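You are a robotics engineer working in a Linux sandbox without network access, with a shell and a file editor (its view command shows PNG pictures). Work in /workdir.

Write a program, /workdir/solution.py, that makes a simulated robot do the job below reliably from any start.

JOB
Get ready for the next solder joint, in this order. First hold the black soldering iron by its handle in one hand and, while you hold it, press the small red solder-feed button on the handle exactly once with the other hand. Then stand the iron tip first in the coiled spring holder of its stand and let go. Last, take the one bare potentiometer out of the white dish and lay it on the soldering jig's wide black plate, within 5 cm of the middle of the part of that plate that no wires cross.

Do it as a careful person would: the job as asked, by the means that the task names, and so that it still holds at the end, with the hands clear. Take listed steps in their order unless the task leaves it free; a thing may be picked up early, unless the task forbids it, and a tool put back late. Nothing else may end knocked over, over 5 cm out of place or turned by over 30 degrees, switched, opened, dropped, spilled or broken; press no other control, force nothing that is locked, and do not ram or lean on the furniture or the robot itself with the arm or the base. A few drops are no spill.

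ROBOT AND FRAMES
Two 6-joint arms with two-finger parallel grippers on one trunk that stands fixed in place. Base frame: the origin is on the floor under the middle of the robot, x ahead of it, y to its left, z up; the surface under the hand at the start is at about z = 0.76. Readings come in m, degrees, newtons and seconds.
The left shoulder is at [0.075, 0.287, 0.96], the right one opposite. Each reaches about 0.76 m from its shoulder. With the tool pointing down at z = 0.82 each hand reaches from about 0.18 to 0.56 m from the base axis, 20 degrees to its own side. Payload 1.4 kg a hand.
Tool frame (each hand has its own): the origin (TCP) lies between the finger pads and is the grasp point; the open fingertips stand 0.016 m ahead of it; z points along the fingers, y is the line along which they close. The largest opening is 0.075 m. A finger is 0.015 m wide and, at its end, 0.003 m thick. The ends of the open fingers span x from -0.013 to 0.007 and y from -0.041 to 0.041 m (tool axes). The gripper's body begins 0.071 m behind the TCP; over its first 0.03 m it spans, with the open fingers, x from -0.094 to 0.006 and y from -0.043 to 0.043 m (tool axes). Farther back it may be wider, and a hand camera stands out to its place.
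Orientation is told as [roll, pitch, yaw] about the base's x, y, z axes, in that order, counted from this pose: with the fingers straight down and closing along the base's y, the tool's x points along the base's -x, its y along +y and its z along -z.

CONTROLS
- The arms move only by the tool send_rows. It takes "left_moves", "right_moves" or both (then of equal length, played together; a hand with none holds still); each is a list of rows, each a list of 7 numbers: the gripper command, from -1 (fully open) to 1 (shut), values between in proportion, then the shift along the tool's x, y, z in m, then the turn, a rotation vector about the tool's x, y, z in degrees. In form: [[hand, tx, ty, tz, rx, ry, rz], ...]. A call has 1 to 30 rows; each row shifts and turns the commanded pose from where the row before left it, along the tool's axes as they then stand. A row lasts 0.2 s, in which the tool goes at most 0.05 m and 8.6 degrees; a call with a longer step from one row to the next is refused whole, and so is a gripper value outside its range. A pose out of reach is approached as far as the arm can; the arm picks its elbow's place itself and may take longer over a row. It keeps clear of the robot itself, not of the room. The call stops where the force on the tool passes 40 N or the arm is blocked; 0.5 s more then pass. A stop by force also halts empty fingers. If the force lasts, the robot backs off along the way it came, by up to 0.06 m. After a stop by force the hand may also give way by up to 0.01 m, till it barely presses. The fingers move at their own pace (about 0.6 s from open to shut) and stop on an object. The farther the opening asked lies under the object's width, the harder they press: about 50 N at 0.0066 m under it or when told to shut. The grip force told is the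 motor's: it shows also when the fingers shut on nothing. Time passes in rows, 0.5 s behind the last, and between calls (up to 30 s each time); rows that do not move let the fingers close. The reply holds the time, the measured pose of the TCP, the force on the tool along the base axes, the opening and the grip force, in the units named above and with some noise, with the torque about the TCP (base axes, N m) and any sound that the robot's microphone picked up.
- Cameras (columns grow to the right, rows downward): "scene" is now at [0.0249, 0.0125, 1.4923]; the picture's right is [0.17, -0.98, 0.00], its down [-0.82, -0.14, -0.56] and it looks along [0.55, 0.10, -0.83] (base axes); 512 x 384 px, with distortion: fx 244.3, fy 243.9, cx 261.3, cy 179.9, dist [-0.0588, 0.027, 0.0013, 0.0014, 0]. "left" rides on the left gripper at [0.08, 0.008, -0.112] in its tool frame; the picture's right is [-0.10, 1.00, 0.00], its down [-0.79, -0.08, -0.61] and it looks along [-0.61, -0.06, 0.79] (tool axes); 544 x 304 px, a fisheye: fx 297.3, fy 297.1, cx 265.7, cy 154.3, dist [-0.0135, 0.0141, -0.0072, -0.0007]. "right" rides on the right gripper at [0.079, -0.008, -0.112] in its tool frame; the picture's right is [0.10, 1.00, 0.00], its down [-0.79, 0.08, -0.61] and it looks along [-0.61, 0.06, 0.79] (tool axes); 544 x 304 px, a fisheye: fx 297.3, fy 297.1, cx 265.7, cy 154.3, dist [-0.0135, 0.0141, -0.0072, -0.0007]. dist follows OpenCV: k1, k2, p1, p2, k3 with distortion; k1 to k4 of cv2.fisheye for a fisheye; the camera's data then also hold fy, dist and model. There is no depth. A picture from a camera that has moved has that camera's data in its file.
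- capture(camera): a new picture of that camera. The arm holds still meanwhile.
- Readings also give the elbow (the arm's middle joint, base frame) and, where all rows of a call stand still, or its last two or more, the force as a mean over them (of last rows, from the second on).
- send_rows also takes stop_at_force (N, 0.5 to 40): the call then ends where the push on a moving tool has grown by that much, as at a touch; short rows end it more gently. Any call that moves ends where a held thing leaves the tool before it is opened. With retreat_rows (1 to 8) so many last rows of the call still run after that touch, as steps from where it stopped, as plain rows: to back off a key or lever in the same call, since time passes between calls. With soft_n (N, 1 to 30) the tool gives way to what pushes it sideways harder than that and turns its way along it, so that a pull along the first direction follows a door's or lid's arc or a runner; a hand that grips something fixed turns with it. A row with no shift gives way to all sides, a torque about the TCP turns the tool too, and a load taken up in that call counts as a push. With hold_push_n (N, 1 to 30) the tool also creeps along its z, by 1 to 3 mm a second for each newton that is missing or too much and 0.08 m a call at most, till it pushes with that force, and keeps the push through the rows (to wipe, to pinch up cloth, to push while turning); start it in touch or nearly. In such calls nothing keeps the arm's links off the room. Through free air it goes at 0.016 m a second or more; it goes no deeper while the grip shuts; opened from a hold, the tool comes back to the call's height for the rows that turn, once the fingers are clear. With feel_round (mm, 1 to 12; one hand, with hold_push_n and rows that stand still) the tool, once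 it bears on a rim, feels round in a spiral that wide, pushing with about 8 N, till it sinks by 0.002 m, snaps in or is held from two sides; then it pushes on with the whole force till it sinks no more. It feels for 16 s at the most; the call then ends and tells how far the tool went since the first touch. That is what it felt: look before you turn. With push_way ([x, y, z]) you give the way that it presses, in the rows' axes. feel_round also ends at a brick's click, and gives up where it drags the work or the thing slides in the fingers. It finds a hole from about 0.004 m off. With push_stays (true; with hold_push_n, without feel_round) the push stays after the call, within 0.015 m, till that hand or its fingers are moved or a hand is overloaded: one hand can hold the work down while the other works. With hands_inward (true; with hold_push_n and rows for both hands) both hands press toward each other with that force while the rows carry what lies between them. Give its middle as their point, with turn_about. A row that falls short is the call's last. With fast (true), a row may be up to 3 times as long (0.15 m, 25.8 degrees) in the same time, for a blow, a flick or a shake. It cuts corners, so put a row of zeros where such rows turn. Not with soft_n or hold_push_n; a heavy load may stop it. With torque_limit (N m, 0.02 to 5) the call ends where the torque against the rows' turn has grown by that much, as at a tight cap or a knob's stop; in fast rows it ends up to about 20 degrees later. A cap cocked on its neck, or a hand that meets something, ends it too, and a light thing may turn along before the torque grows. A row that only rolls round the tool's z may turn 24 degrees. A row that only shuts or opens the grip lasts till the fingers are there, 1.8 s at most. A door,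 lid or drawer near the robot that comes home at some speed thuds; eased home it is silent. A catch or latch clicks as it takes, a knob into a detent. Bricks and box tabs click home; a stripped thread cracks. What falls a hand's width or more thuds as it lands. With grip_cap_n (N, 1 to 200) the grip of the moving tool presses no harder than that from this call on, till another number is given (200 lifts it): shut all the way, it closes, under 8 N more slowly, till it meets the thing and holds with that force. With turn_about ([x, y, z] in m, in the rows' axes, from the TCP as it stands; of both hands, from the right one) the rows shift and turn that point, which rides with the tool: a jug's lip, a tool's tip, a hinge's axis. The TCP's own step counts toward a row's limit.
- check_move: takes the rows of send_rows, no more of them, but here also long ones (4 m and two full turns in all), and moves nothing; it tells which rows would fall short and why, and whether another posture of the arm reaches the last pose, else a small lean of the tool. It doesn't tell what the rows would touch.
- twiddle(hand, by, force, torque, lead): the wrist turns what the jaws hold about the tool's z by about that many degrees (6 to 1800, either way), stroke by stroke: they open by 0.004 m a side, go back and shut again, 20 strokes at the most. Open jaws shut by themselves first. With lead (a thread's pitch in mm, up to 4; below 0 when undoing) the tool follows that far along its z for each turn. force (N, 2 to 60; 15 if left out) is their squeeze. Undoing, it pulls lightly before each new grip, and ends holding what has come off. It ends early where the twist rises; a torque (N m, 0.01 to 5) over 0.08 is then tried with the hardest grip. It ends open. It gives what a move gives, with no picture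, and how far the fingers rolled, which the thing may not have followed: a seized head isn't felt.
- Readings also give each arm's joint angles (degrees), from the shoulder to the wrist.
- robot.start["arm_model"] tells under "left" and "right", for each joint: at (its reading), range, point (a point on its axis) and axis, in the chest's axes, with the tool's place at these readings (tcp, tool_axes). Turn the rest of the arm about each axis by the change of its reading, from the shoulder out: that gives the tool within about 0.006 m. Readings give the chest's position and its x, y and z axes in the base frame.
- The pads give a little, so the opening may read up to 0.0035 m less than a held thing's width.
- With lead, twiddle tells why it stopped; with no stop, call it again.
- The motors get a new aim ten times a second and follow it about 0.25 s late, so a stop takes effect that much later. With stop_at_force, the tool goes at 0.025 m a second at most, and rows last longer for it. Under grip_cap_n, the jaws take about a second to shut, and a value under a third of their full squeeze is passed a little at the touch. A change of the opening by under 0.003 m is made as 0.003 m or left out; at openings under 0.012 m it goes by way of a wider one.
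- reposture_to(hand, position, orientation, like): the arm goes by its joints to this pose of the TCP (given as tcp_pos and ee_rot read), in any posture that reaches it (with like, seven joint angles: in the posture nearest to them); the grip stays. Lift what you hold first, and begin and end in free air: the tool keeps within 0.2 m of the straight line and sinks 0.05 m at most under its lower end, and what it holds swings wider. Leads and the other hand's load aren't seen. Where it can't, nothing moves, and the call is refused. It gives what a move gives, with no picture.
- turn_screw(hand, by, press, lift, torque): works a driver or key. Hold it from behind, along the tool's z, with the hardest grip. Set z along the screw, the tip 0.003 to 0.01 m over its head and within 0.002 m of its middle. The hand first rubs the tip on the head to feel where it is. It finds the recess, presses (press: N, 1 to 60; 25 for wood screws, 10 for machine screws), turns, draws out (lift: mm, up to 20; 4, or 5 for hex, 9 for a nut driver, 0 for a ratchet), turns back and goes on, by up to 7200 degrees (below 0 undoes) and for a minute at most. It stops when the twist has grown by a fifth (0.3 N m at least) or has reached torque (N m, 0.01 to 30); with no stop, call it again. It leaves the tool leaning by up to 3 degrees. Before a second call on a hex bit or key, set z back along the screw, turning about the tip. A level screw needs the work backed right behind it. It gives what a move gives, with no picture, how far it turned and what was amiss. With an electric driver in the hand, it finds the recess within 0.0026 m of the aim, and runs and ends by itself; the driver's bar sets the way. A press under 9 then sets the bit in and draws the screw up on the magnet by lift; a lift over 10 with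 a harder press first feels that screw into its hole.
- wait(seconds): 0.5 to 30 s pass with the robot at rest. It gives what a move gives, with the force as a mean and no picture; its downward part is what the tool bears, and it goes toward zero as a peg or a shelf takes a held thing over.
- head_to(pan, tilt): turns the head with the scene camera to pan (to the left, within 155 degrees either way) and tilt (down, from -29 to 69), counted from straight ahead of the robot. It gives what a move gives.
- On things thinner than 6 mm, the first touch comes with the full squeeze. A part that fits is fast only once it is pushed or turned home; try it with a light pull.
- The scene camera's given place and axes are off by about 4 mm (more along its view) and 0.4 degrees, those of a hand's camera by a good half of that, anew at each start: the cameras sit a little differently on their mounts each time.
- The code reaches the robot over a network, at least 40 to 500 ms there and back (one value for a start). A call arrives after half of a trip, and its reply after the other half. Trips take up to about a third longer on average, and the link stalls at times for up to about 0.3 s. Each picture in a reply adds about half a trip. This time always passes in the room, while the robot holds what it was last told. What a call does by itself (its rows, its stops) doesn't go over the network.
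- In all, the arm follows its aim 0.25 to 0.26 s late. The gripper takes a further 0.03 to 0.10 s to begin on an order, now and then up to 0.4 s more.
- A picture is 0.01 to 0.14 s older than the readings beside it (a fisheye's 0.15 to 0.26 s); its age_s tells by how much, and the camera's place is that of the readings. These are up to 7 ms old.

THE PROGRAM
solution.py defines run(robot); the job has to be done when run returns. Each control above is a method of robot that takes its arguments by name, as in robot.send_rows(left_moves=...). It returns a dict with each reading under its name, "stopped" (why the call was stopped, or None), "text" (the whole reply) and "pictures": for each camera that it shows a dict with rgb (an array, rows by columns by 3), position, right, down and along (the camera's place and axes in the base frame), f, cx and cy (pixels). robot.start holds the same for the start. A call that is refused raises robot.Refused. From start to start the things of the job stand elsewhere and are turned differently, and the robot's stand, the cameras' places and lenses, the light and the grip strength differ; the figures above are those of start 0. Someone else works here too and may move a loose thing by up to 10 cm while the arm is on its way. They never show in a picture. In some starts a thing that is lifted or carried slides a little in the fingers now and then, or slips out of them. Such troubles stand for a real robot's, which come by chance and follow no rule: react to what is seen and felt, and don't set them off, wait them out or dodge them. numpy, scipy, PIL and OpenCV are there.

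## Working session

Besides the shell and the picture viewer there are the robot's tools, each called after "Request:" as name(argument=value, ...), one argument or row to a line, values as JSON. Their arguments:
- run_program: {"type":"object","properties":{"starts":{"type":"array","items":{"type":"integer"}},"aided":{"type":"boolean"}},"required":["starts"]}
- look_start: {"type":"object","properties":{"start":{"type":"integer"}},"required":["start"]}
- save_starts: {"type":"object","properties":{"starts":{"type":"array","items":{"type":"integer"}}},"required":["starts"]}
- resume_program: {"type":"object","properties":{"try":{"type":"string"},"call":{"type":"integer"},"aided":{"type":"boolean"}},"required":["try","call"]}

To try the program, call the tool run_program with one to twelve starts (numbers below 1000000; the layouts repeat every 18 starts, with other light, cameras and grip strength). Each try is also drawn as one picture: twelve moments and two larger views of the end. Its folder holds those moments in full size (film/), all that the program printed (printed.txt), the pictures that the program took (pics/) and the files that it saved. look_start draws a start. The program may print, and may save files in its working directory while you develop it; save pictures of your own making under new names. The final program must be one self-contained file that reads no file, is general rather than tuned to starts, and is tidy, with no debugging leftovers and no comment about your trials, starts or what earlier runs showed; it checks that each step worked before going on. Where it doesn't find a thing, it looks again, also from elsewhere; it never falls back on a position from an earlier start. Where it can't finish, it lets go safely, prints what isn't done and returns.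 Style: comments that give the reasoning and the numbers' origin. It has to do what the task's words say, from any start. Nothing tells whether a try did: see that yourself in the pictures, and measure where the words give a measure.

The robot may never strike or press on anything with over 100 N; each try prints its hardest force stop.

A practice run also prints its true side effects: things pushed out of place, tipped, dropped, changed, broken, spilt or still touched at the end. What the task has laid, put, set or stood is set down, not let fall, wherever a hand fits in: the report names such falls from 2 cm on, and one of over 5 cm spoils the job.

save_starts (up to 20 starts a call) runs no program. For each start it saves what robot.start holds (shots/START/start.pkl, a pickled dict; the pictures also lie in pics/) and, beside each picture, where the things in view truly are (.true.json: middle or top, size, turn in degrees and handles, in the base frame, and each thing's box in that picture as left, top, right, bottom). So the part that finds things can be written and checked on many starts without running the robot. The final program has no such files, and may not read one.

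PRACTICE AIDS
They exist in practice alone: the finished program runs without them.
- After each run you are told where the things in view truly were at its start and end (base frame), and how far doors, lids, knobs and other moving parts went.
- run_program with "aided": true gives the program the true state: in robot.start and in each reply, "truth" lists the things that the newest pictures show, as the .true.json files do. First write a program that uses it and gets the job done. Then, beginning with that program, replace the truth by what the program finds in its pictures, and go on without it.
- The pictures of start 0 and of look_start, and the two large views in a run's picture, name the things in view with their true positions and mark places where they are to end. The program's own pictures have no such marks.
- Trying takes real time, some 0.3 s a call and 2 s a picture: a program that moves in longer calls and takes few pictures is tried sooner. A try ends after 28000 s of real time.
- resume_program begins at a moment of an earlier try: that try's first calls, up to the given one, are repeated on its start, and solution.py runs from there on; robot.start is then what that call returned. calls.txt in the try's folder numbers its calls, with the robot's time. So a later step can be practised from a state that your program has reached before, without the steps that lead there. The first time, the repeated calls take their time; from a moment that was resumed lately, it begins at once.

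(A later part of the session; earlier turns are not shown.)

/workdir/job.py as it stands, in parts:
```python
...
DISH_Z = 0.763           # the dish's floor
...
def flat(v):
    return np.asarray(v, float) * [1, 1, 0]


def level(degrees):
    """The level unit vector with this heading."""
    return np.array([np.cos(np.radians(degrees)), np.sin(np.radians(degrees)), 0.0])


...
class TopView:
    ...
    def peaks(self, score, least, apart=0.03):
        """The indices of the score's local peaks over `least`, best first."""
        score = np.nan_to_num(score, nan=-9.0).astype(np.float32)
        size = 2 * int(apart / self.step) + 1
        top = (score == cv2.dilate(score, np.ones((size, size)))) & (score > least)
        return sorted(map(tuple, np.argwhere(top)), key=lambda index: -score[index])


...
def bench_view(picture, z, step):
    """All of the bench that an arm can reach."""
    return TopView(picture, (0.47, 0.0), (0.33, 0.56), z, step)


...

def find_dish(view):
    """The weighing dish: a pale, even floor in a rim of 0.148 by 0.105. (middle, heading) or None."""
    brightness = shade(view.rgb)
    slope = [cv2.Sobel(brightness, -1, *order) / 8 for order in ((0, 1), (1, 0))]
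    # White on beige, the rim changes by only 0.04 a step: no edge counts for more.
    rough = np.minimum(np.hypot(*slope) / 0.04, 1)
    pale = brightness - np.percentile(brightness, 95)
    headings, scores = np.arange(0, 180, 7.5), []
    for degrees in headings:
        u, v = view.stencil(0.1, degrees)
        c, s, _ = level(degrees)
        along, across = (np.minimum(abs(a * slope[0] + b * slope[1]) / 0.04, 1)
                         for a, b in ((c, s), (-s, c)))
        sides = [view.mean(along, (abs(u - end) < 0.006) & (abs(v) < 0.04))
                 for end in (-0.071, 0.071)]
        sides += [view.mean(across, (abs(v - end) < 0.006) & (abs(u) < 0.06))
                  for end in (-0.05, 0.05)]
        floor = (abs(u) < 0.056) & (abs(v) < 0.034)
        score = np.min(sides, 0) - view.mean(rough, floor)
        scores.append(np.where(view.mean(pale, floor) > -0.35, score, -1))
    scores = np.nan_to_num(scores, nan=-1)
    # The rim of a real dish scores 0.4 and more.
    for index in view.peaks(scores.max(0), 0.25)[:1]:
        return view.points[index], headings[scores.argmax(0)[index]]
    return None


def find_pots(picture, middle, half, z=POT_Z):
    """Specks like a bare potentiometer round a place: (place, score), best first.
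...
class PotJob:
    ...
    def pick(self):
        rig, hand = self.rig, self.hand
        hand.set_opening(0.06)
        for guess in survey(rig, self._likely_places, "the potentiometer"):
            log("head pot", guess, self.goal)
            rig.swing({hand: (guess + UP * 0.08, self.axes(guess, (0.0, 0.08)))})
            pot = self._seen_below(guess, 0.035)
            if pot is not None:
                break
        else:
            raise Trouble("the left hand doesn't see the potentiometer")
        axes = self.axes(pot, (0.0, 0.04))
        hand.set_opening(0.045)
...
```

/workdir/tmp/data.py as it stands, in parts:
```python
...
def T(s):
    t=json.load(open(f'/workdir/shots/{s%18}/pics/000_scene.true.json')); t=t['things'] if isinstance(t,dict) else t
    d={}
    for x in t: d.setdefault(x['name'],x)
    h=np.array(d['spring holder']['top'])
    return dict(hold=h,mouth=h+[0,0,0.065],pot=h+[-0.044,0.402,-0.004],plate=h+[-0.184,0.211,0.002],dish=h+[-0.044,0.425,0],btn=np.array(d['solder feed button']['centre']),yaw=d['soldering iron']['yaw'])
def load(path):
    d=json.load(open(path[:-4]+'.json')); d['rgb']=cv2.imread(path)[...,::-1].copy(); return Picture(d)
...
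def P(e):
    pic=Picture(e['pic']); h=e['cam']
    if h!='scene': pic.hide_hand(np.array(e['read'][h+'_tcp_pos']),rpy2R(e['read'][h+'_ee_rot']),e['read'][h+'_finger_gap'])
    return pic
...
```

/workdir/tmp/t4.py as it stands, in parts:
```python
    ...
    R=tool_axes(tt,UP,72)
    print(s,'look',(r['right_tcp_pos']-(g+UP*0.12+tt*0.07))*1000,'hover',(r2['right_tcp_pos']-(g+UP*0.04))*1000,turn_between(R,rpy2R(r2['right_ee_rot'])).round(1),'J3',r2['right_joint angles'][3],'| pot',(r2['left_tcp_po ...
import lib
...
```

```bash
cd /workdir; ./v 21 | grep -v specks | cut -d' ' -f4- | cut -c1-170 | sed 's/  */ /g'
```

```text
vantage
hover low 26.7 xy [ 1. -4.8] rot [-0.1 0.1 -0.3] F [-0.7, -0.7, 1.8] T [0.02, 0.02] dish [-0. -0. 0.] pot [-0. -0. 0.]
 * force stop []
slow low 21.7 xy [-1.4 -3.1] rot [ 0.5 0.4 -0.2] F [-1.6, 1.0, -0.4] T [0.0, 0.0] dish [-0. -0. 0.] pot [-0. -0. 0.]
 * force stop []
slow low 14.3 xy [-0.9 -2.3] rot [0.2 0.3 0.3] F [-4.8, 1.1, 1.1] T [-0.02, -0.05] dish [-0. -0. 0.] pot [-0. -0. 0.]
 * force stop []
slow low 14.3 xy [-0.7 -2. ] rot [0.2 0.2 0.3] F [-0.3, -0.2, -0.3] T [-0.02, -0.01] dish [-0. -0. 0.] pot [-0. -0. 0.]
 * force stop []
slow low 12.3 xy [-1.7 -1.9] rot [0.3 0.3 0.3] F [-4.5, 2.3, 1.6] T [0.03, 0.03] dish [-0. -0. 0.] pot [-0. -0. 0.]
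 * force stop []
slow low 9 xy [ 1.9 -2.6] rot [-0.6 -0.1 0.2] F [1.1, -1.3, 0.2] T [-0.01, -0.01] dish [-0. -0. 0.] pot [-0. -0. 0.]
rest low 9 xy [ 1. -1.8] rot [-0.4 -0. 0.1] F [0.2, -1.0, -0.3] T [0.02, -0.02] dish [-0. -0. 0.] pot [-0. -0. 0.]
hover2 low 20.3 xy [ 0.9 -0.2] rot [-0.5 -0.3 -0. ] F [1.7, -1.3, 0.8] T [0.05, 0.06] dish [-0. -0. 0.] pot [-0. -0. 0.]
step low 19.9 xy [ 0.9 -0.3] rot [-0.5 -0.3 -0. ] F [-0.5, -1.0, 2.0] T [0.06, 0.04] dish [-0. -0. 0.] pot [-0. -0. 0.]
step low 18.6 xy [ 1.2 -0.7] rot [-0.6 -0.3 -0. ] F [0.0, -0.8, 2.0] T [0.03, 0.06] dish [-0. -0. 0.] pot [-0. -0. 0.]
step low 16.3 xy [ 1.4 -0.8] rot [-0.5 -0.3 -0. ] F [0.5, -1.2, 1.3] T [0.09, 0.03] dish [-0. -0. 0.] pot [-0. -0. 0.]
step low 14.8 xy [1.1 0.1] rot [-0.5 -0.3 -0.1] F [-1.0, -0.5, 1.3] T [0.04, 0.02] dish [-0. -0. 0.] pot [-0. -0. 0.]
step low 13.8 xy [1.8 0.1] rot [-0.6 -0.3 -0.1] F [-0.5, -0.4, 1.3] T [0.06, 0.03] dish [-0. -0. 0.] pot [-0. -0. 0.]
step low 11.7 xy [0.7 0.6] rot [-0.4 -0.2 -0.1] F [-0.1, -0.2, 1.6] T [0.01, 0.06] dish [-0. -0. 0.] pot [-0. -0. 0.]
step low 11 xy [1.1 0.3] rot [-0.6 -0.3 -0.1] F [-0.4, -0.5, 2.0] T [0.04, 0.01] dish [-0. -0. 0.] pot [-0. -0. 0.]
step low 8.8 xy [1. 0.5] rot [-0.5 -0.2 -0.1] F [-0.3, -0.6, 1.9] T [0.1, 0.07] dish [-0. -0. 0.] pot [-0. -0. 0.]
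step low 7.8 xy [1.2 0.1] rot [-0.5 -0.3 -0.1] F [-0.4, 0.8, 0.9] T [0.06, 0.0] dish [-0. -0. 0.] pot [-0. -0. 0.]
step low 6 xy [1. 0.3] rot [-0.5 -0.3 -0.1] F [-0.5, -0.3, 2.2] T [0.04, -0.01] dish [-0. -0. 0.] pot [-0. -0. 0.]
step low 4.2 xy [0.7 0.3] rot [-0.4 -0.2 -0.1] F [-0.3, -1.2, 1.5] T [0.02, 0.07] dish [-0. -0. 0.] pot [-0. -0. 0.]
step low 2.9 xy [1.4 0.3] rot [-0.6 -0.3 -0.1] F [-0.2, -0.7, 1.8] T [0.04, 0.05] dish [-0. -0. 0.] pot [-0. -0. 0.]
step low 0.4 xy [-0.1 0.6] rot [-0.3 -0.1 -0.1] F [-2.2, 0.8, 1.3] T [-0.02, -0.01] dish [-0. -0. 0.] pot [-0. -0. 0.]
step low 0.3 xy [-0.1 0.7] rot [-0.3 -0.1 -0.1] F [-1.9, -0.4, 2.8] T [-0.02, 0.07] dish [-0. -0. 0.] pot [-0. -0. 0.]
step low 0.2 xy [0. 0.6] rot [-0.3 -0.1 -0.1] F [-2.1, -0.3, 3.6] T [-0.01, 0.05] dish [-0. -0. 0.] pot [-0. -0. 0.]
step low 0.1 xy [0.1 0.5] rot [-0.3 -0.1 -0.1] F [-2.2, 0.1, 3.0] T [-0.05, 0.1] dish [-0. -0. 0.] pot [-0. -0. 0.]
up low 20.2 xy [-4.2 2.2] rot [ 1.2 0.5 -0. ] F [0.5, -0.1, -1.8] T [-0.01, -0.02] dish [-0. -0. 0.] pot [-0. -0. 0.]

vantage
hover low 25.5 xy [-2. 0.3] rot [ 0.2 0.4 -0.2] F [-1.0, 1.6, 0.7] T [-0.03, 0.05] dish [-0. -0. 0.] pot [-0. -0. 0.]
 * force stop []
slow low 23.5 xy [-1.2 1. ] rot [ 0. 0.3 -0.3] F [1.4, -1.1, 0.6] T [0.04, -0.02] dish [-0. -0. 0.] pot [-0. -0. 0.]
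 * force stop []
slow low 23.4 xy [-1.1 1.1] rot [ 0. 0.3 -0.4] F [0.9, 0.1, 0.1] T [0.04, 0.02] dish [-0. -0. 0.] pot [-0. -0. 0.]
 * force stop []
slow low 23.4 xy [-1.1 1.1] rot [ 0. 0.3 -0.4] F [1.5, -0.6, -0.4] T [0.02, 0.0] dish [-0. -0. 0.] pot [-0. -0. 0.]
 * force stop []
slow low 23.3 xy [-1.1 0.7] rot [-0.1 0.3 -0.3] F [-0.5, -1.0, 0.6] T [0.03, 0.02] dish [-0. -0. 0.] pot [-0. -0. 0.]
 * force stop []
slow low 23.3 xy [-1. 1.1] rot [-0.1 0.3 -0.4] F [0.0, -0.5, 0.5] T [-0.01, 0.0] dish [-0. -0. 0.] pot [-0. -0. 0.]
rest low 23.3 xy [-1. 1.1] rot [ 0. 0.3 -0.4] F [1.4, -0.2, 0.4] T [0.01, 0.03] dish [-0. -0. 0.] pot [-0. -0. 0.]
hover2 low 22.8 xy [ 3.8 -1.6] rot [-1.1 -0.3 -0.1] F [1.4, 0.0, 1.0] T [0.06, 0.06] dish [-0. -0. 0.] pot [-0. -0. 0.]
step low 22.4 xy [ 4.2 -2. ] rot [-1.1 -0.4 0.2] F [-0.8, 0.3, 1.4] T [0.0, -0.03] dish [-0. -0. 0.] pot [-0. -0. 0.]
step low 21.6 xy [ 3.9 -1.9] rot [-1. -0.4 0.2] F [0.4, 1.1, 1.2] T [0.06, 0.05] dish [-0. -0. 0.] pot [-0. -0. 0.]
step low 20 xy [ 3.8 -1.6] rot [-0.9 -0.3 0.2] F [-1.4, 0.1, 1.5] T [0.0, 0.01] dish [-0. -0. 0.] pot [-0. -0. 0.]
step low 19.5 xy [ 3.9 -1.6] rot [-1. -0.4 0.2] F [-0.6, -0.9, 2.5] T [0.02, 0.03] dish [-0. -0. 0.] pot [-0. -0. 0.]
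step low 17.4 xy [ 3.9 -1.5] rot [-0.8 -0.3 0.2] F [-0.6, 0.1, 1.1] T [0.07, 0.03] dish [-0. -0. 0.] pot [-0. -0. 0.]
step low 16.5 xy [ 4.2 -1.6] rot [-0.9 -0.4 0.2] F [-0.3, 0.0, 2.1] T [0.03, 0.04] dish [-0. -0. 0.] pot [-0. -0. 0.]
step low 14.8 xy [ 4. -1.8] rot [-1. -0.4 0.2] F [-0.9, 0.0, 1.7] T [0.04, 0.01] dish [-0. -0. 0.] pot [-0. -0. 0.]
step low 13.8 xy [ 4.5 -2.2] rot [-1.1 -0.4 0.2] F [-0.1, -0.3, 2.1] T [0.07, 0.03] dish [-0. -0. 0.] pot [-0. -0. 0.]
step low 10.9 xy [ 4.1 -1.8] rot [-0.9 -0.4 0.2] F [-0.3, 0.0, 0.9] T [0.06, 0.08] dish [-0. -0. 0.] pot [-0. -0. 0.]
step low 10.1 xy [ 4. -1.7] rot [-1. -0.4 0.2] F [0.0, -0.4, 1.3] T [0.03, 0.01] dish [-0. -0. 0.] pot [-0. -0. 0.]
step low 7.6 xy [ 3.6 -1.2] rot [-0.8 -0.3 0.2] F [-1.1, -0.7, 1.1] T [0.06, 0.0] dish [-0. -0. 0.] pot [-0. -0. 0.]
step low 6.9 xy [ 4.3 -1.9] rot [-0.9 -0.4 0.2] F [0.6, -0.4, 1.9] T [0.04, 0.02] dish [-0. -0. 0.] pot [-0. -0. 0.]
step low 5.6 xy [ 4.3 -1.9] rot [-1. -0.4 0.2] F [-1.0, 0.0, 1.3] T [0.05, 0.01] dish [-0. -0. 0.] pot [-0. -0. 0.]
step low 4.3 xy [ 4.7 -1.9] rot [-1. -0.4 0.2] F [0.3, 0.2, 2.2] T [0.01, 0.03] dish [-0. -0. 0.] pot [-0. -0. 0.]
step low 2.4 xy [ 4.8 -1.9] rot [-1. -0.4 0.2] F [-0.6, 0.2, 0.5] T [0.05, 0.03] dish [-0. -0. 0.] pot [-0. -0. 0.]
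step low 1.5 xy [ 5. -2.] rot [-1. -0.4 0.2] F [0.5, -0.7, 2.4] T [0.03, 0.06] dish [-0. -0. 0.] pot [-0. -0. 0.]
up low 20.4 xy [-5.9 2.3] rot [1.5 0.4 0.2] F [-0.1, -0.2, -2.6] T [0.02, -0.03] dish [-1. -0. 0.] pot [-1. -0. 0.]

vantage
hover low 17 xy [-7.8 0.8] rot [ 0.6 0.1 -0.4] F [5.5, -0.6, -1.6] T [-0.03, 0.06] dish [0. 0. 0.] pot [ 0. -0. 0.]
 * force stop []
slow low 16.3 xy [-7.7 0.1] rot [ 0.6 0. -0.3] F [-0.1, -0.6, -0.5] T [0.01, 0.01] dish [0. 0. 0.] pot [ 0. -0. 0.]
 * force stop []
slow low 16.3 xy [-7.7 -0.1] rot [ 0.6 0. -0.3] F [0.6, -1.0, -0.4] T [-0.01, 0.06] dish [0. 0. 0.] pot [ 0. -0. 0.]
 * force stop []
slow low 16.3 xy [-7.7 0. ] rot [ 0.6 0. -0.3] F [1.0, -0.8, 0.3] T [0.02, -0.02] dish [0. 0. 0.] pot [ 0. -0. 0.]
 * force stop []
slow low 16.3 xy [-7.7 0. ] rot [ 0.6 0. -0.3] F [0.7, 0.1, -0.3] T [0.03, 0.04] dish [0. 0. 0.] pot [ 0. -0. 0.]
 * force stop []
slow low 16.3 xy [-7.7 0. ] rot [ 0.6 0. -0.3] F [1.6, -0.1, 0.1] T [0.0, 0.0] dish [0. 0. 0.] pot [ 0. -0. 0.]
rest low 16.2 xy [-7.7 0.3] rot [ 0.6 0.1 -0.4] F [-2.8, 0.7, 0.2] T [-0.04, 0.0] dish [0. 0. 0.] pot [ 0. -0. 0.]
hover2 low 21.4 xy [2.9 0.3] rot [-0.8 0.1 -0.2] F [-7.9, 1.2, 2.8] T [-0.02, -0.02] dish [ 0. -1. 0.] pot [0. 2. 0.]
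step low 20.9 xy [3.6 0.4] rot [-0.9 0.2 -0.1] F [-2.1, -0.4, 2.9] T [0.03, 0.06] dish [ 0. -1. 0.] pot [0. 2. 0.]
step low 20.6 xy [4.4 0.4] rot [-1.1 0.1 -0.2] F [-1.6, 0.4, 2.4] T [-0.04, 0.08] dish [ 1. -2. 0.] pot [2. 2. 0.]
step low 20.5 xy [5.3 0.3] rot [-1.3 0.1 -0.2] F [-1.1, -0.6, 1.8] T [-0.02, 0.05] dish [ 2. -2. 0.] pot [3. 1. 0.]
step low 20.3 xy [5.8 0.4] rot [-1.4 0.1 -0.2] F [-2.0, 0.4, 2.8] T [0.01, 0.1] dish [ 3. -3. 0.] pot [3. 1. 0.]
step low 20.2 xy [6.9 0.3] rot [-1.7 0.2 -0.1] F [-2.1, 0.8, 2.5] T [0.02, 0.07] dish [ 5. -4. 0.] pot [ 5. -0. 0.]
step low 20 xy [8.2 0.4] rot [-2. 0.1 0.1] F [0.0, -0.1, 3.3] T [0.05, 0.04] dish [ 6. -6. 0.] pot [ 6. -1. 0.]
step low 19.6 xy [9. 0.9] rot [-2.3 0.2 0.1] F [3.0, -0.4, 2.7] T [0.03, 0.08] dish [ 7. -6. 0.] pot [ 7. -1. 0.]
step low 19.5 xy [9.7 1.1] rot [-2.6 0.2 0.1] F [-2.0, -0.2, 4.0] T [0.02, 0.09] dish [ 8. -6. 0.] pot [ 8. -1. 0.]
step low 19.5 xy [11.1 1.2] rot [-2.9 0.2 0.1] F [-0.2, -0.1, 4.0] T [-0.03, 0.0] dish [ 9. -6. 0.] pot [10. -1. 0.]
step low 19.3 xy [11.6 0.8] rot [-3. 0.1 0.2] F [0.2, -0.8, 2.1] T [0.0, 0.07] dish [10. -7. 0.] pot [11. -1. 0.]
step low 19.5 xy [12.8 0.7] rot [-3.3 0. 0.1] F [0.3, -0.6, 3.7] T [0.02, 0.05] dish [10. -6. 0.] pot [11. -0. 0.]
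step low 19.2 xy [13.3 0.9] rot [-3.5 0.1 0.2] F [-0.3, -0.4, 4.6] T [-0.02, 0.1] dish [11. -7. 0.] pot [12. -0. 0.]
step low 19 xy [13.7 1.4] rot [-3.7 0.2 0.1] F [1.0, -0.3, 5.9] T [-0.01, 0.15] dish [11. -7. 0.] pot [13. -1. 0.]
step low 18.9 xy [13.8 1.3] rot [-3.7 0.2 0.1] F [-2.1, -0.2, 5.1] T [-0.03, 0.17] dish [11. -7. 0.] pot [13. -1. 0.]
step low 18.8 xy [14.5 1.4] rot [-3.9 0.2 0.1] F [0.7, -0.6, 6.6] T [-0.05, 0.17] dish [11. -7. 0.] pot [13. -1. 0.]
step low 18.8 xy [14.7 1.4] rot [-3.9 0.2 0.1] F [-1.4, -0.5, 5.7] T [-0.09, 0.23] dish [11. -7. 0.] pot [13. -1. 1.]
up low 9.5 xy [-13.1 2.1] rot [ 3.7 -0.1 -0. ] F [-7.7, 0.6, -0.1] T [0.07, -0.05] dish [10. -7. 0.] pot [ 7. 9. -3.]

vantage
hover low 23.8 xy [ 1.7 -3.3] rot [ 0.2 0.1 -0.1] F [1.3, -1.1, 0.8] T [-0.08, -0.01] dish [ 0. -0. 0.] pot [ 0. -0. 0.]
 * force stop []
slow low 21.9 xy [-0.2 -3.3] rot [ 0.6 0.1 -0.1] F [-2.5, -0.6, -0.1] T [0.02, 0.03] dish [ 0. -0. 0.] pot [ 0. -0. 0.]
 * force stop []
slow low 21.9 xy [ 0.7 -3.2] rot [ 0.3 0.1 -0.1] F [-0.9, 0.1, 0.7] T [0.01, 0.04] dish [ 0. -0. 0.] pot [ 0. -0. 0.]
 * force stop []
slow low 21.7 xy [ 2.5 -3.7] rot [-0.1 -0. -0.1] F [-0.1, -0.8, 0.2] T [-0.04, -0.01] dish [ 0. -0. 0.] pot [ 0. -0. 0.]
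 * force stop []
slow low 21.2 xy [ 1.5 -3.1] rot [ 0.1 -0. -0.1] F [-2.3, 1.0, 0.0] T [-0.01, -0.01] dish [ 0. -0. 0.] pot [ 0. -0. 0.]
 * force stop []
slow low 21.3 xy [ 1.8 -3.1] rot [ 0.1 -0. -0.1] F [1.2, -0.3, 0.2] T [-0.01, 0.03] dish [ 0. -0. 0.] pot [ 0. -0. 0.]
rest low 21.3 xy [ 1.8 -2.8] rot [ 0.1 -0. -0.2] F [2.0, -1.0, -0.2] T [-0.01, -0.01] dish [ 0. -0. 0.] pot [ 0. -0. 0.]
hover2 low 23.1 xy [ 2.2 -0.6] rot [-0.8 -0. 0.3] F [-1.4, -0.1, 1.5] T [0.04, 0.01] dish [ 0. -0. 0.] pot [ 0. -0. 0.]
step low 22 xy [ 1.9 -0.3] rot [-0.8 -0. 0.3] F [0.6, -0.1, 0.3] T [0.03, 0.05] dish [ 0. -0. 0.] pot [ 0. -0. 0.]
step low 19.8 xy [1.5 0.3] rot [-0.8 -0. 0.3] F [-0.5, -0.2, 0.8] T [0.02, 0.03] dish [ 0. -0. 0.] pot [ 0. -0. 0.]
step low 19.2 xy [2.1 0.2] rot [-0.9 -0.1 0.2] F [-2.1, 0.0, 1.3] T [-0.01, 0.01] dish [ 0. -0. 0.] pot [ 0. -0. 0.]
step low 18.7 xy [ 2.4 -0.2] rot [-1. -0.1 0.2] F [-0.6, -0.1, 1.3] T [-0.02, 0.06] dish [ 0. -0. 0.] pot [ 0. -0. 0.]
step low 16.5 xy [1.7 0.1] rot [-0.9 -0. 0.3] F [-0.3, -0.2, 1.3] T [0.03, 0.01] dish [ 0. -0. 0.] pot [ 0. -0. 0.]
step low 15.3 xy [1.2 0.3] rot [-0.8 -0. 0.3] F [-2.7, -0.4, 1.8] T [0.01, 0.04] dish [ 0. -0. 0.] pot [ 0. -0. 0.]
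step low 15.4 xy [1.7 0.1] rot [-0.9 -0.1 0.2] F [-1.7, -0.3, 1.6] T [0.02, 0.03] dish [ 0. -0. 0.] pot [ 0. -0. 0.]
step low 13.2 xy [1.7 0.3] rot [-0.8 0. 0.2] F [-2.1, 0.4, 1.9] T [0.02, 0.08] dish [ 0. -0. 0.] pot [ 0. -0. 0.]
step low 11.8 xy [2.1 0.5] rot [-0.9 0. 0.2] F [-1.7, -0.5, 1.7] T [-0.06, 0.07] dish [ 0. -0. 0.] pot [ 0. -0. 0.]
step low 10.4 xy [2.8 0.1] rot [-1. -0.1 0.2] F [1.1, -0.8, 1.9] T [-0.03, 0.05] dish [ 0. -0. 0.] pot [ 0. -0. 0.]
step low 8.9 xy [2.2 0.2] rot [-1. -0.1 0.2] F [0.8, 0.6, 2.2] T [0.01, 0.05] dish [ 0. -0. 0.] pot [ 0. -0. 0.]
step low 6.9 xy [1.8 0.2] rot [-1. -0.1 0.2] F [0.6, 0.7, 2.0] T [0.02, 0.03] dish [ 0. -0. 0.] pot [ 0. -0. 0.]
step low 6.2 xy [1.5 0.6] rot [-1. -0.1 0.1] F [-1.6, -0.1, 1.6] T [-0.01, 0.1] dish [ 0. -0. 0.] pot [ 0. -0. 0.]
step low 6 xy [1.7 0.6] rot [-1. 0. 0.2] F [-0.8, 0.1, 2.8] T [-0.06, 0.14] dish [ 0. -0. 0.] pot [ 0. -0. 0.]
step low 5.7 xy [2.4 0.6] rot [-1.1 0. 0.2] F [1.0, -0.8, 3.5] T [-0.04, 0.18] dish [ 1. -0. 0.] pot [ 1. -0. 0.]
step low 5.5 xy [2.3 0.4] rot [-1.1 0. 0.2] F [-4.6, 0.0, 3.3] T [-0.1, 0.12] dish [ 1. -0. 0.] pot [ 1. -0. 0.]
up low 16.3 xy [-5. 1.] rot [1.3 0.3 0. ] F [-3.2, 0.1, -0.8] T [0.02, -0.08] dish [ 1. -0. 0.] pot [ 1. -0. 0.]

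vantage
hover low 23.8 xy [-2. 0.6] rot [ 0.3 0.1 -0.1] F [-4.9, 0.7, -1.6] T [-0.03, -0.02] dish [ 0. -0. 0.] pot [ 0. -0. 0.]
 * force stop []
slow low 24.9 xy [-1.1 0.2] rot [ 0.2 0.1 -0.1] F [-1.7, -0.3, 0.1] T [-0.01, 0.0] dish [ 0. -0. 0.] pot [ 0. -0. 0.]
 * force stop []
slow low 25.5 xy [-1.1 0.3] rot [ 0.2 0.1 -0.1] F [-0.6, 1.0, -0.9] T [0.0, 0.01] dish [ 0. -0. 0.] pot [ 0. -0. 0.]
 * force stop []
slow low 25.8 xy [-1. 0.2] rot [ 0.2 0.1 -0.1] F [-0.7, 1.0, 0.4] T [-0.05, 0.02] dish [ 0. -0. 0.] pot [ 0. -0. 0.]
 * force stop []
slow low 25.8 xy [ 0.2 -0.4] rot [-0.2 -0. -0. ] F [6.7, -0.2, -0.5] T [0.0, -0.02] dish [ 0. -0. 0.] pot [ 0. -0. 0.]
 * force stop []
slow low 23.6 xy [-2. -0.2] rot [ 0.2 0.1 -0. ] F [-1.4, 0.4, 0.1] T [0.01, 0.01] dish [ 0. -0. 0.] pot [ 0. -0. 0.]
rest low 23.7 xy [-2.1 -0.4] rot [ 0.2 0.1 -0. ] F [2.6, -0.5, -0.8] T [0.0, 0.04] dish [ 0. -0. 0.] pot [ 0. -0. 0.]
hover2 low 20.5 xy [0. 0.5] rot [-0.3 -0.1 0.1] F [1.6, -0.4, 0.3] T [0.01, 0.01] dish [ 0. -0. 0.] pot [ 0. -0. 0.]
step low 20.3 xy [0.5 0.7] rot [-0.4 -0.1 0.1] F [0.6, -0.9, 1.4] T [0.03, 0.04] dish [ 0. -0. 0.] pot [ 0. -0. 0.]
step low 20 xy [1.1 0.8] rot [-0.5 -0.1 0.1] F [1.5, -1.0, 1.5] T [0.02, 0.05] dish [ 0. -0. 0.] pot [ 0. -0. 0.]
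step low 19.8 xy [1. 0.2] rot [-0.6 -0.1 0.1] F [-1.0, 0.8, 1.1] T [0.03, 0.05] dish [ 0. -0. 0.] pot [ 0. -0. 0.]
step low 18.4 xy [1.7 0.3] rot [-0.8 -0.1 0.1] F [0.9, 0.2, 1.5] T [0.02, 0.07] dish [ 0. -0. 0.] pot [ 0. -0. 0.]
step low 17.8 xy [2.1 0.5] rot [-0.9 -0.1 0.1] F [-1.6, -0.8, 0.7] T [0.04, 0.07] dish [ 0. -0. 0.] pot [ 0. -0. 0.]
step low 16.8 xy [2.1 0.4] rot [-1. -0.2 0. ] F [0.8, -0.4, 1.7] T [0.02, 0.01] dish [ 0. -0. 0.] pot [ 0. -0. 0.]
step low 15.3 xy [2.3 0.6] rot [-1. -0.2 0. ] F [-0.1, 0.8, 1.6] T [0.05, 0.03] dish [ 0. -0. 0.] pot [ 0. -0. 0.]
step low 13.9 xy [2.3 0.2] rot [-0.9 -0.1 0.1] F [-0.3, 1.2, 0.5] T [0.01, 0.07] dish [ 0. -0. 0.] pot [ 0. -0. 0.]
step low 11.1 xy [1.6 0.1] rot [-0.9 -0.1 0.2] F [0.1, -0.4, 2.5] T [0.03, 0.06] dish [ 0. -0. 0.] pot [ 0. -0. 0.]
step low 10.2 xy [1.9 0.4] rot [-1. -0.2 0. ] F [0.7, 0.3, 2.7] T [0.0, 0.05] dish [ 0. -0. 0.] pot [ 0. -0. 0.]
step low 8.4 xy [ 1.8 -0. ] rot [-0.9 -0.2 0.1] F [-1.4, 0.0, 2.6] T [0.01, 0.01] dish [ 0. -0. 0.] pot [ 0. -0. 0.]
step low 6.8 xy [ 1.6 -0.3] rot [-1. -0.2 0.1] F [0.1, 0.4, 1.7] T [0.02, 0.03] dish [ 0. -0. 0.] pot [ 0. -0. 0.]
step low 4.3 xy [0.3 0.2] rot [-0.8 -0.1 0.2] F [-0.2, 0.2, 2.2] T [0.0, 0.02] dish [ 0. -0. 0.] pot [ 0. -0. 0.]
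step low 2.8 xy [ 0.1 -0.2] rot [-0.7 -0.1 0.2] F [-2.8, 0.3, 2.2] T [0.0, 0.01] dish [ 0. -0. 0.] pot [ 0. -0. 0.]
step low 0.5 xy [-0.4 0.4] rot [-0.5 -0.1 0.2] F [-2.8, 0.1, 1.0] T [0.0, 0.08] dish [ 0. -0. 0.] pot [ 0. -0. 0.]
step low 0.3 xy [-0.2 0.1] rot [-0.5 -0.1 0.2] F [-4.4, 0.7, 2.0] T [-0.03, 0.04] dish [ 0. -0. 0.] pot [ 1. -0. 0.]
up low 18.2 xy [-5.8 0.2] rot [1.5 0.2 0.2] F [-0.8, 0.0, -2.2] T [0.0, -0.02] dish [ 0. -0. 0.] pot [ 1. -0. 0.]

vantage
hover low 17.7 xy [-7.7 7.3] rot [ 0.6 0.1 -0.3] F [3.9, -1.5, -2.2] T [0.01, 0.04] dish [0. 0. 0.] pot [ 0. -0. 0.]
 * force stop []
slow low 17 xy [-8.6 6.4] rot [ 0.7 0. -0.2] F [-0.3, -0.3, -0.5] T [-0.01, 0.0] dish [0. 0. 0.] pot [ 0. -0. 0.]
 * force stop []
slow low 16.9 xy [-8.7 6. ] rot [ 0.7 0. -0.2] F [-1.0, 0.4, 0.5] T [0.0, 0.01] dish [0. 0. 0.] pot [ 0. -0. 0.]
 * force stop []
slow low 17.4 xy [-8. 6.8] rot [ 0.7 0.1 -0.3] F [6.5, -1.8, 0.1] T [0.03, 0.08] dish [0. 0. 0.] pot [ 0. -0. 0.]
 * force stop []
slow low 16.9 xy [-8.4 5.9] rot [ 0.7 0. -0.2] F [-2.2, 0.2, 0.5] T [-0.01, 0.0] dish [0. 0. 0.] pot [ 0. -0. 0.]
 * force stop []
slow low 17.2 xy [-8.2 6. ] rot [ 0.7 0. -0.2] F [1.0, -0.1, 0.3] T [0.01, -0.01] dish [0. 0. 0.] pot [ 0. -0. 0.]
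rest low 16.9 xy [-8. 6.5] rot [ 0.7 0. -0.2] F [-2.7, 0.4, -0.3] T [-0.03, 0.01] dish [0. 0. 0.] pot [ 0. -0. 0.]
hover2 low 17.8 xy [-0.1 -0.9] rot [0. 0. 0.] F [2.6, -1.1, 0.4] T [0.04, 0.03] dish [0. 0. 0.] pot [ 0. -0. 0.]
step low 17.7 xy [ 0.2 -1.1] rot [-0.1 0. 0. ] F [1.8, -1.4, 0.6] T [0.04, 0.06] dish [0. 0. 0.] pot [ 0. -0. 0.]
step low 17.9 xy [ 0.9 -1.3] rot [-0.2 -0.1 -0. ] F [0.3, -0.3, 0.9] T [-0.02, 0.06] dish [0. 0. 0.] pot [ 0. -0. 0.]
step low 17.5 xy [ 1. -1.5] rot [-0.3 -0.1 0.1] F [0.7, -1.0, 0.0] T [0.04, 0.07] dish [0. 0. 0.] pot [ 0. -0. 0.]
step low 17.6 xy [ 2.1 -1.6] rot [-0.6 -0.1 0.1] F [0.4, -0.5, 1.5] T [0.02, 0.05] dish [0. 0. 0.] pot [ 0. -0. 0.]
step low 17.4 xy [ 2.3 -1.5] rot [-0.7 -0.1 0.1] F [-0.9, -1.0, 1.2] T [0.04, 0.05] dish [0. 0. 0.] pot [ 0. -0. 0.]
step low 15.8 xy [ 2.5 -1.4] rot [-0.7 -0.1 0.1] F [-0.9, 0.4, 1.6] T [0.01, 0.06] dish [0. 0. 0.] pot [ 0. -0. 0.]
step low 13.1 xy [ 1.8 -1. ] rot [-0.6 -0.1 -0. ] F [-1.4, 0.4, 2.4] T [0.03, 0.06] dish [0. 0. 0.] pot [ 0. -0. 0.]
step low 12.8 xy [ 2.3 -1.1] rot [-0.7 -0.1 0.1] F [-1.2, 0.9, 2.5] T [-0.02, -0.01] dish [0. 0. 0.] pot [ 0. -0. 0.]
step low 11 xy [ 2.4 -1.4] rot [-0.7 -0.1 0.1] F [-0.9, -0.1, 1.5] T [-0.01, 0.04] dish [0. 0. 0.] pot [ 0. -0. 0.]
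step low 9.8 xy [ 2.7 -1.6] rot [-0.7 -0.1 0.1] F [-0.5, -0.9, 1.3] T [-0.01, 0.05] dish [0. 0. 0.] pot [ 0. -0. 0.]
step low 7.8 xy [ 2.7 -1.2] rot [-0.7 -0.1 0.1] F [-0.2, 0.0, 1.8] T [0.02, 0.04] dish [0. 0. 0.] pot [ 0. -0. 0.]
step low 6.1 xy [ 2.8 -1.3] rot [-0.7 -0.1 0.1] F [0.2, 0.4, 1.4] T [0.01, 0.01] dish [0. 0. 0.] pot [ 0. -0. 0.]
step low 5 xy [ 2.7 -1.7] rot [-0.8 -0.1 0.1] F [0.8, 0.1, 1.2] T [-0.03, 0.08] dish [0. 0. 0.] pot [ 0. -0. 0.]
step low 4.9 xy [ 3.3 -1.4] rot [-0.9 -0.1 0.1] F [-0.8, -0.1, 1.8] T [0.0, 0.08] dish [ 1. -1. 0.] pot [ 1. -0. 0.]
step low 4.7 xy [ 3.5 -1.4] rot [-1. -0.1 0.1] F [-1.7, -0.8, 3.5] T [-0.02, 0.1] dish [ 1. -1. 0.] pot [ 1. -0. 0.]
step low 4.4 xy [ 4.2 -1.6] rot [-1.1 -0.1 0.1] F [-2.1, 0.6, 3.5] T [-0.04, 0.12] dish [ 2. -1. 0.] pot [ 2. -0. 0.]
up low 11.4 xy [-7.5 1.4] rot [2.1 0.4 0.2] F [-4.7, 0.0, -0.7] T [0.02, -0.06] dish [-4. 0. 0.] pot [-6. 1. 0.]
```

```bash
cd /workdir
cd tmp; cat > t3.py <<'E'
from data import *
import re,job,inspect
src=inspect.getsource(job.find_dish).replace("def find_dish","def fd")
src=src[:src.index("    # The rim of a real")]+"    return [(view.points[i],headings[scores.argmax(0)[i]],scores.max(0)[i]) for i in view.peaks(scores.max(0),0.15)[:4]]\n"
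exec(src)
H=[]
for d in sorted(glob.glob('/workdir/runs/0*_start*/log.pkl')):
    run,s=map(int,re.findall(r'(\d+)_start(\d+)',d)[0])
    if run not in (8,17,18,21): continue
    M=pickle.load(open(d,'rb'))
    E=[e for e in M if e['cam']=='scene' and abs(e['read']['left_joint angles'][0]+45)<10 and abs(e['read']['right_joint angles'][0]+45)<10]
    if run==18: E=[e for e in E if e['tag']=='head pot'][:1]
    for e in E[:1]: H.append((run,s,e))
pickle.dump(H,open('heads.pkl','wb'))
for run,s,e in H:
    pic=P(e); out=[]
    for m,deg,sc in fd(bench_view(pic,DISH_Z+0.008,0.003)):
        ps=[(p,q) for p,q in find_pots(pic,m,0.08) if abs((p-m)@level(deg))<0.067 and abs((p-m)@level(deg+90))<0.042]
        ok=np.linalg.norm(flat(m-T(s)['dish']))<0.025
        out.append(('*' if ok else f'({m[0]:.2f},{m[1]:.2f})')+f'{sc:.2f}:'+','.join(('P' if np.linalg.norm(flat(p-T(s)['pot']))<0.02 else '')+f'{q:.2f}' for p,q in ps[:3]))
    print(run,s,' | '.join(out))
E
python t3.py
```

```text
8 1 *0.60:P0.60 | (0.33,-0.20)0.40:0.25 | (0.47,-0.09)0.26:0.46,0.22,0.11 | (0.55,0.18)0.25:
8 11 *0.56:P0.38 | (0.35,-0.05)0.25: | (0.59,0.33)0.22: | (0.32,0.36)0.20:0.12
8 13 *0.39:P0.52 | (0.30,-0.15)0.29: | (0.31,-0.24)0.17:0.26 | (0.44,-0.04)0.17:0.27,0.26,0.14
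8 15 *0.49:P0.34 | (0.44,-0.10)0.37:0.27 | (0.65,0.30)0.24: | (0.37,0.32)0.20:0.15
8 17 *0.60:P0.51,0.17 | (0.30,-0.17)0.24:0.33,0.19 | (0.28,-0.22)0.24:0.15 | (0.41,-0.21)0.23:0.31,0.23
8 2 *0.56:P0.49 | (0.30,-0.23)0.24:0.23 | (0.39,-0.26)0.21:0.21,0.20 | (0.52,-0.09)0.20:0.16,0.12
8 3 *0.45:P0.24 | (0.66,0.24)0.19:0.13,0.11 | (0.56,-0.06)0.16:0.29,0.11
8 4 *0.56:P0.69 | (0.48,-0.16)0.46:0.32 | (0.60,-0.05)0.24:0.18 | (0.48,0.16)0.18:0.28
8 5 *0.41:P0.67,0.11 | (0.51,-0.15)0.24: | (0.76,0.36)0.23: | (0.65,-0.04)0.20:0.20
8 6 *0.53:P0.57 | (0.38,-0.24)0.25:0.23,0.16 | (0.30,-0.18)0.24:0.23 | (0.51,-0.08)0.23:0.25,0.13
8 7 *0.46:P0.35 | (0.47,-0.10)0.44: | (0.71,0.29)0.22: | (0.42,0.31)0.19:0.17
8 9 *0.46:P0.50,0.18 | (0.46,-0.15)0.28:0.38,0.29,0.12 | (0.55,-0.04)0.18:0.23,0.15 | (0.37,0.27)0.17:
17 1 *0.60:P0.50 | (0.33,-0.20)0.41:0.27 | (0.55,0.19)0.24: | (0.47,-0.08)0.21:0.17,0.13
17 5 *0.45:P0.60 | (0.65,0.12)0.24:0.29,0.12 | (0.51,-0.15)0.23: | (0.76,0.37)0.19:
17 7 *0.48:P0.39 | (0.47,-0.10)0.43:0.26 | (0.42,0.32)0.20:0.19 | (0.70,0.29)0.19:0.12
18 19 *0.45:P0.54 | (0.33,-0.21)0.41:0.30 | (0.47,-0.09)0.27:0.20,0.10 | (0.56,0.19)0.24:
18 20 *0.50:P0.40 | (0.39,-0.25)0.25:0.28,0.23,0.15 | (0.31,-0.17)0.23:0.22,0.20 | (0.52,-0.08)0.20:0.16,0.10
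18 22 (0.48,-0.14)0.54:0.47 | *0.50:P0.64 | (0.62,-0.03)0.27:0.15,0.12 | (0.42,0.27)0.20:
18 23 *0.52:P0.25 | (0.51,-0.15)0.24: | (0.74,0.24)0.20: | (0.65,-0.04)0.18:0.15
18 24 *0.48:P0.43 | (0.39,-0.21)0.20:0.35,0.31 | (0.29,-0.20)0.19:0.31 | (0.50,-0.11)0.17:0.21,0.16,0.14
18 25 *0.59:P0.44,0.18 | (0.47,-0.10)0.45:0.14 | (0.42,0.31)0.22:0.11 | (0.62,0.01)0.21:0.52,0.14,0.10
18 26 *0.53:P0.54 | (0.43,-0.21)0.42:0.30 | (0.55,-0.10)0.24:0.20 | (0.37,0.20)0.19:0.15
18 29 *0.52:P0.28,0.12 | (0.36,-0.05)0.29: | (0.32,0.37)0.22:0.13 | (0.59,0.36)0.21:0.26
18 31 *0.46:P0.35 | (0.30,-0.16)0.28: | (0.46,-0.04)0.18:0.46,0.16,0.12 | (0.54,0.23)0.16:
18 32 *0.50:P0.57,0.13 | (0.48,-0.11)0.25: | (0.62,-0.01)0.21:0.23,0.15 | (0.42,0.30)0.18:0.16
18 35 *0.46:P0.42 | (0.39,-0.25)0.25:0.19,0.16 | (0.52,-0.08)0.22:0.17 | (0.29,-0.21)0.22:0.18
18 5 *0.42:P0.62 | (0.51,-0.15)0.28: | (0.76,0.37)0.21: | (0.67,-0.03)0.16:0.40,0.12
21 19 *0.45:P0.53 | (0.33,-0.21)0.39: | (0.47,-0.09)0.27:0.19,0.12,0.11 | (0.33,0.11)0.19:0.45,0.23
21 20 *0.51:P0.36,0.21 | (0.39,-0.25)0.25:0.20,0.18 | (0.31,-0.18)0.25:0.21 | (0.32,0.21)0.20:0.13
21 23 *0.55:P0.25 | (0.51,-0.16)0.24: | (0.74,0.24)0.23: | (0.76,0.36)0.22:
21 25 *0.59:P0.44,0.18 | (0.48,-0.10)0.46:0.12 | (0.42,0.29)0.22:0.12 | (0.69,0.28)0.20:0.24
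21 32 *0.46:P0.39 | (0.48,-0.11)0.25: | (0.63,0.01)0.19:0.50,0.16 | (0.43,0.31)0.17:
21 5 *0.45:P0.60 | (0.65,0.12)0.24:0.29,0.12 | (0.51,-0.15)0.23: | (0.76,0.37)0.19:
```

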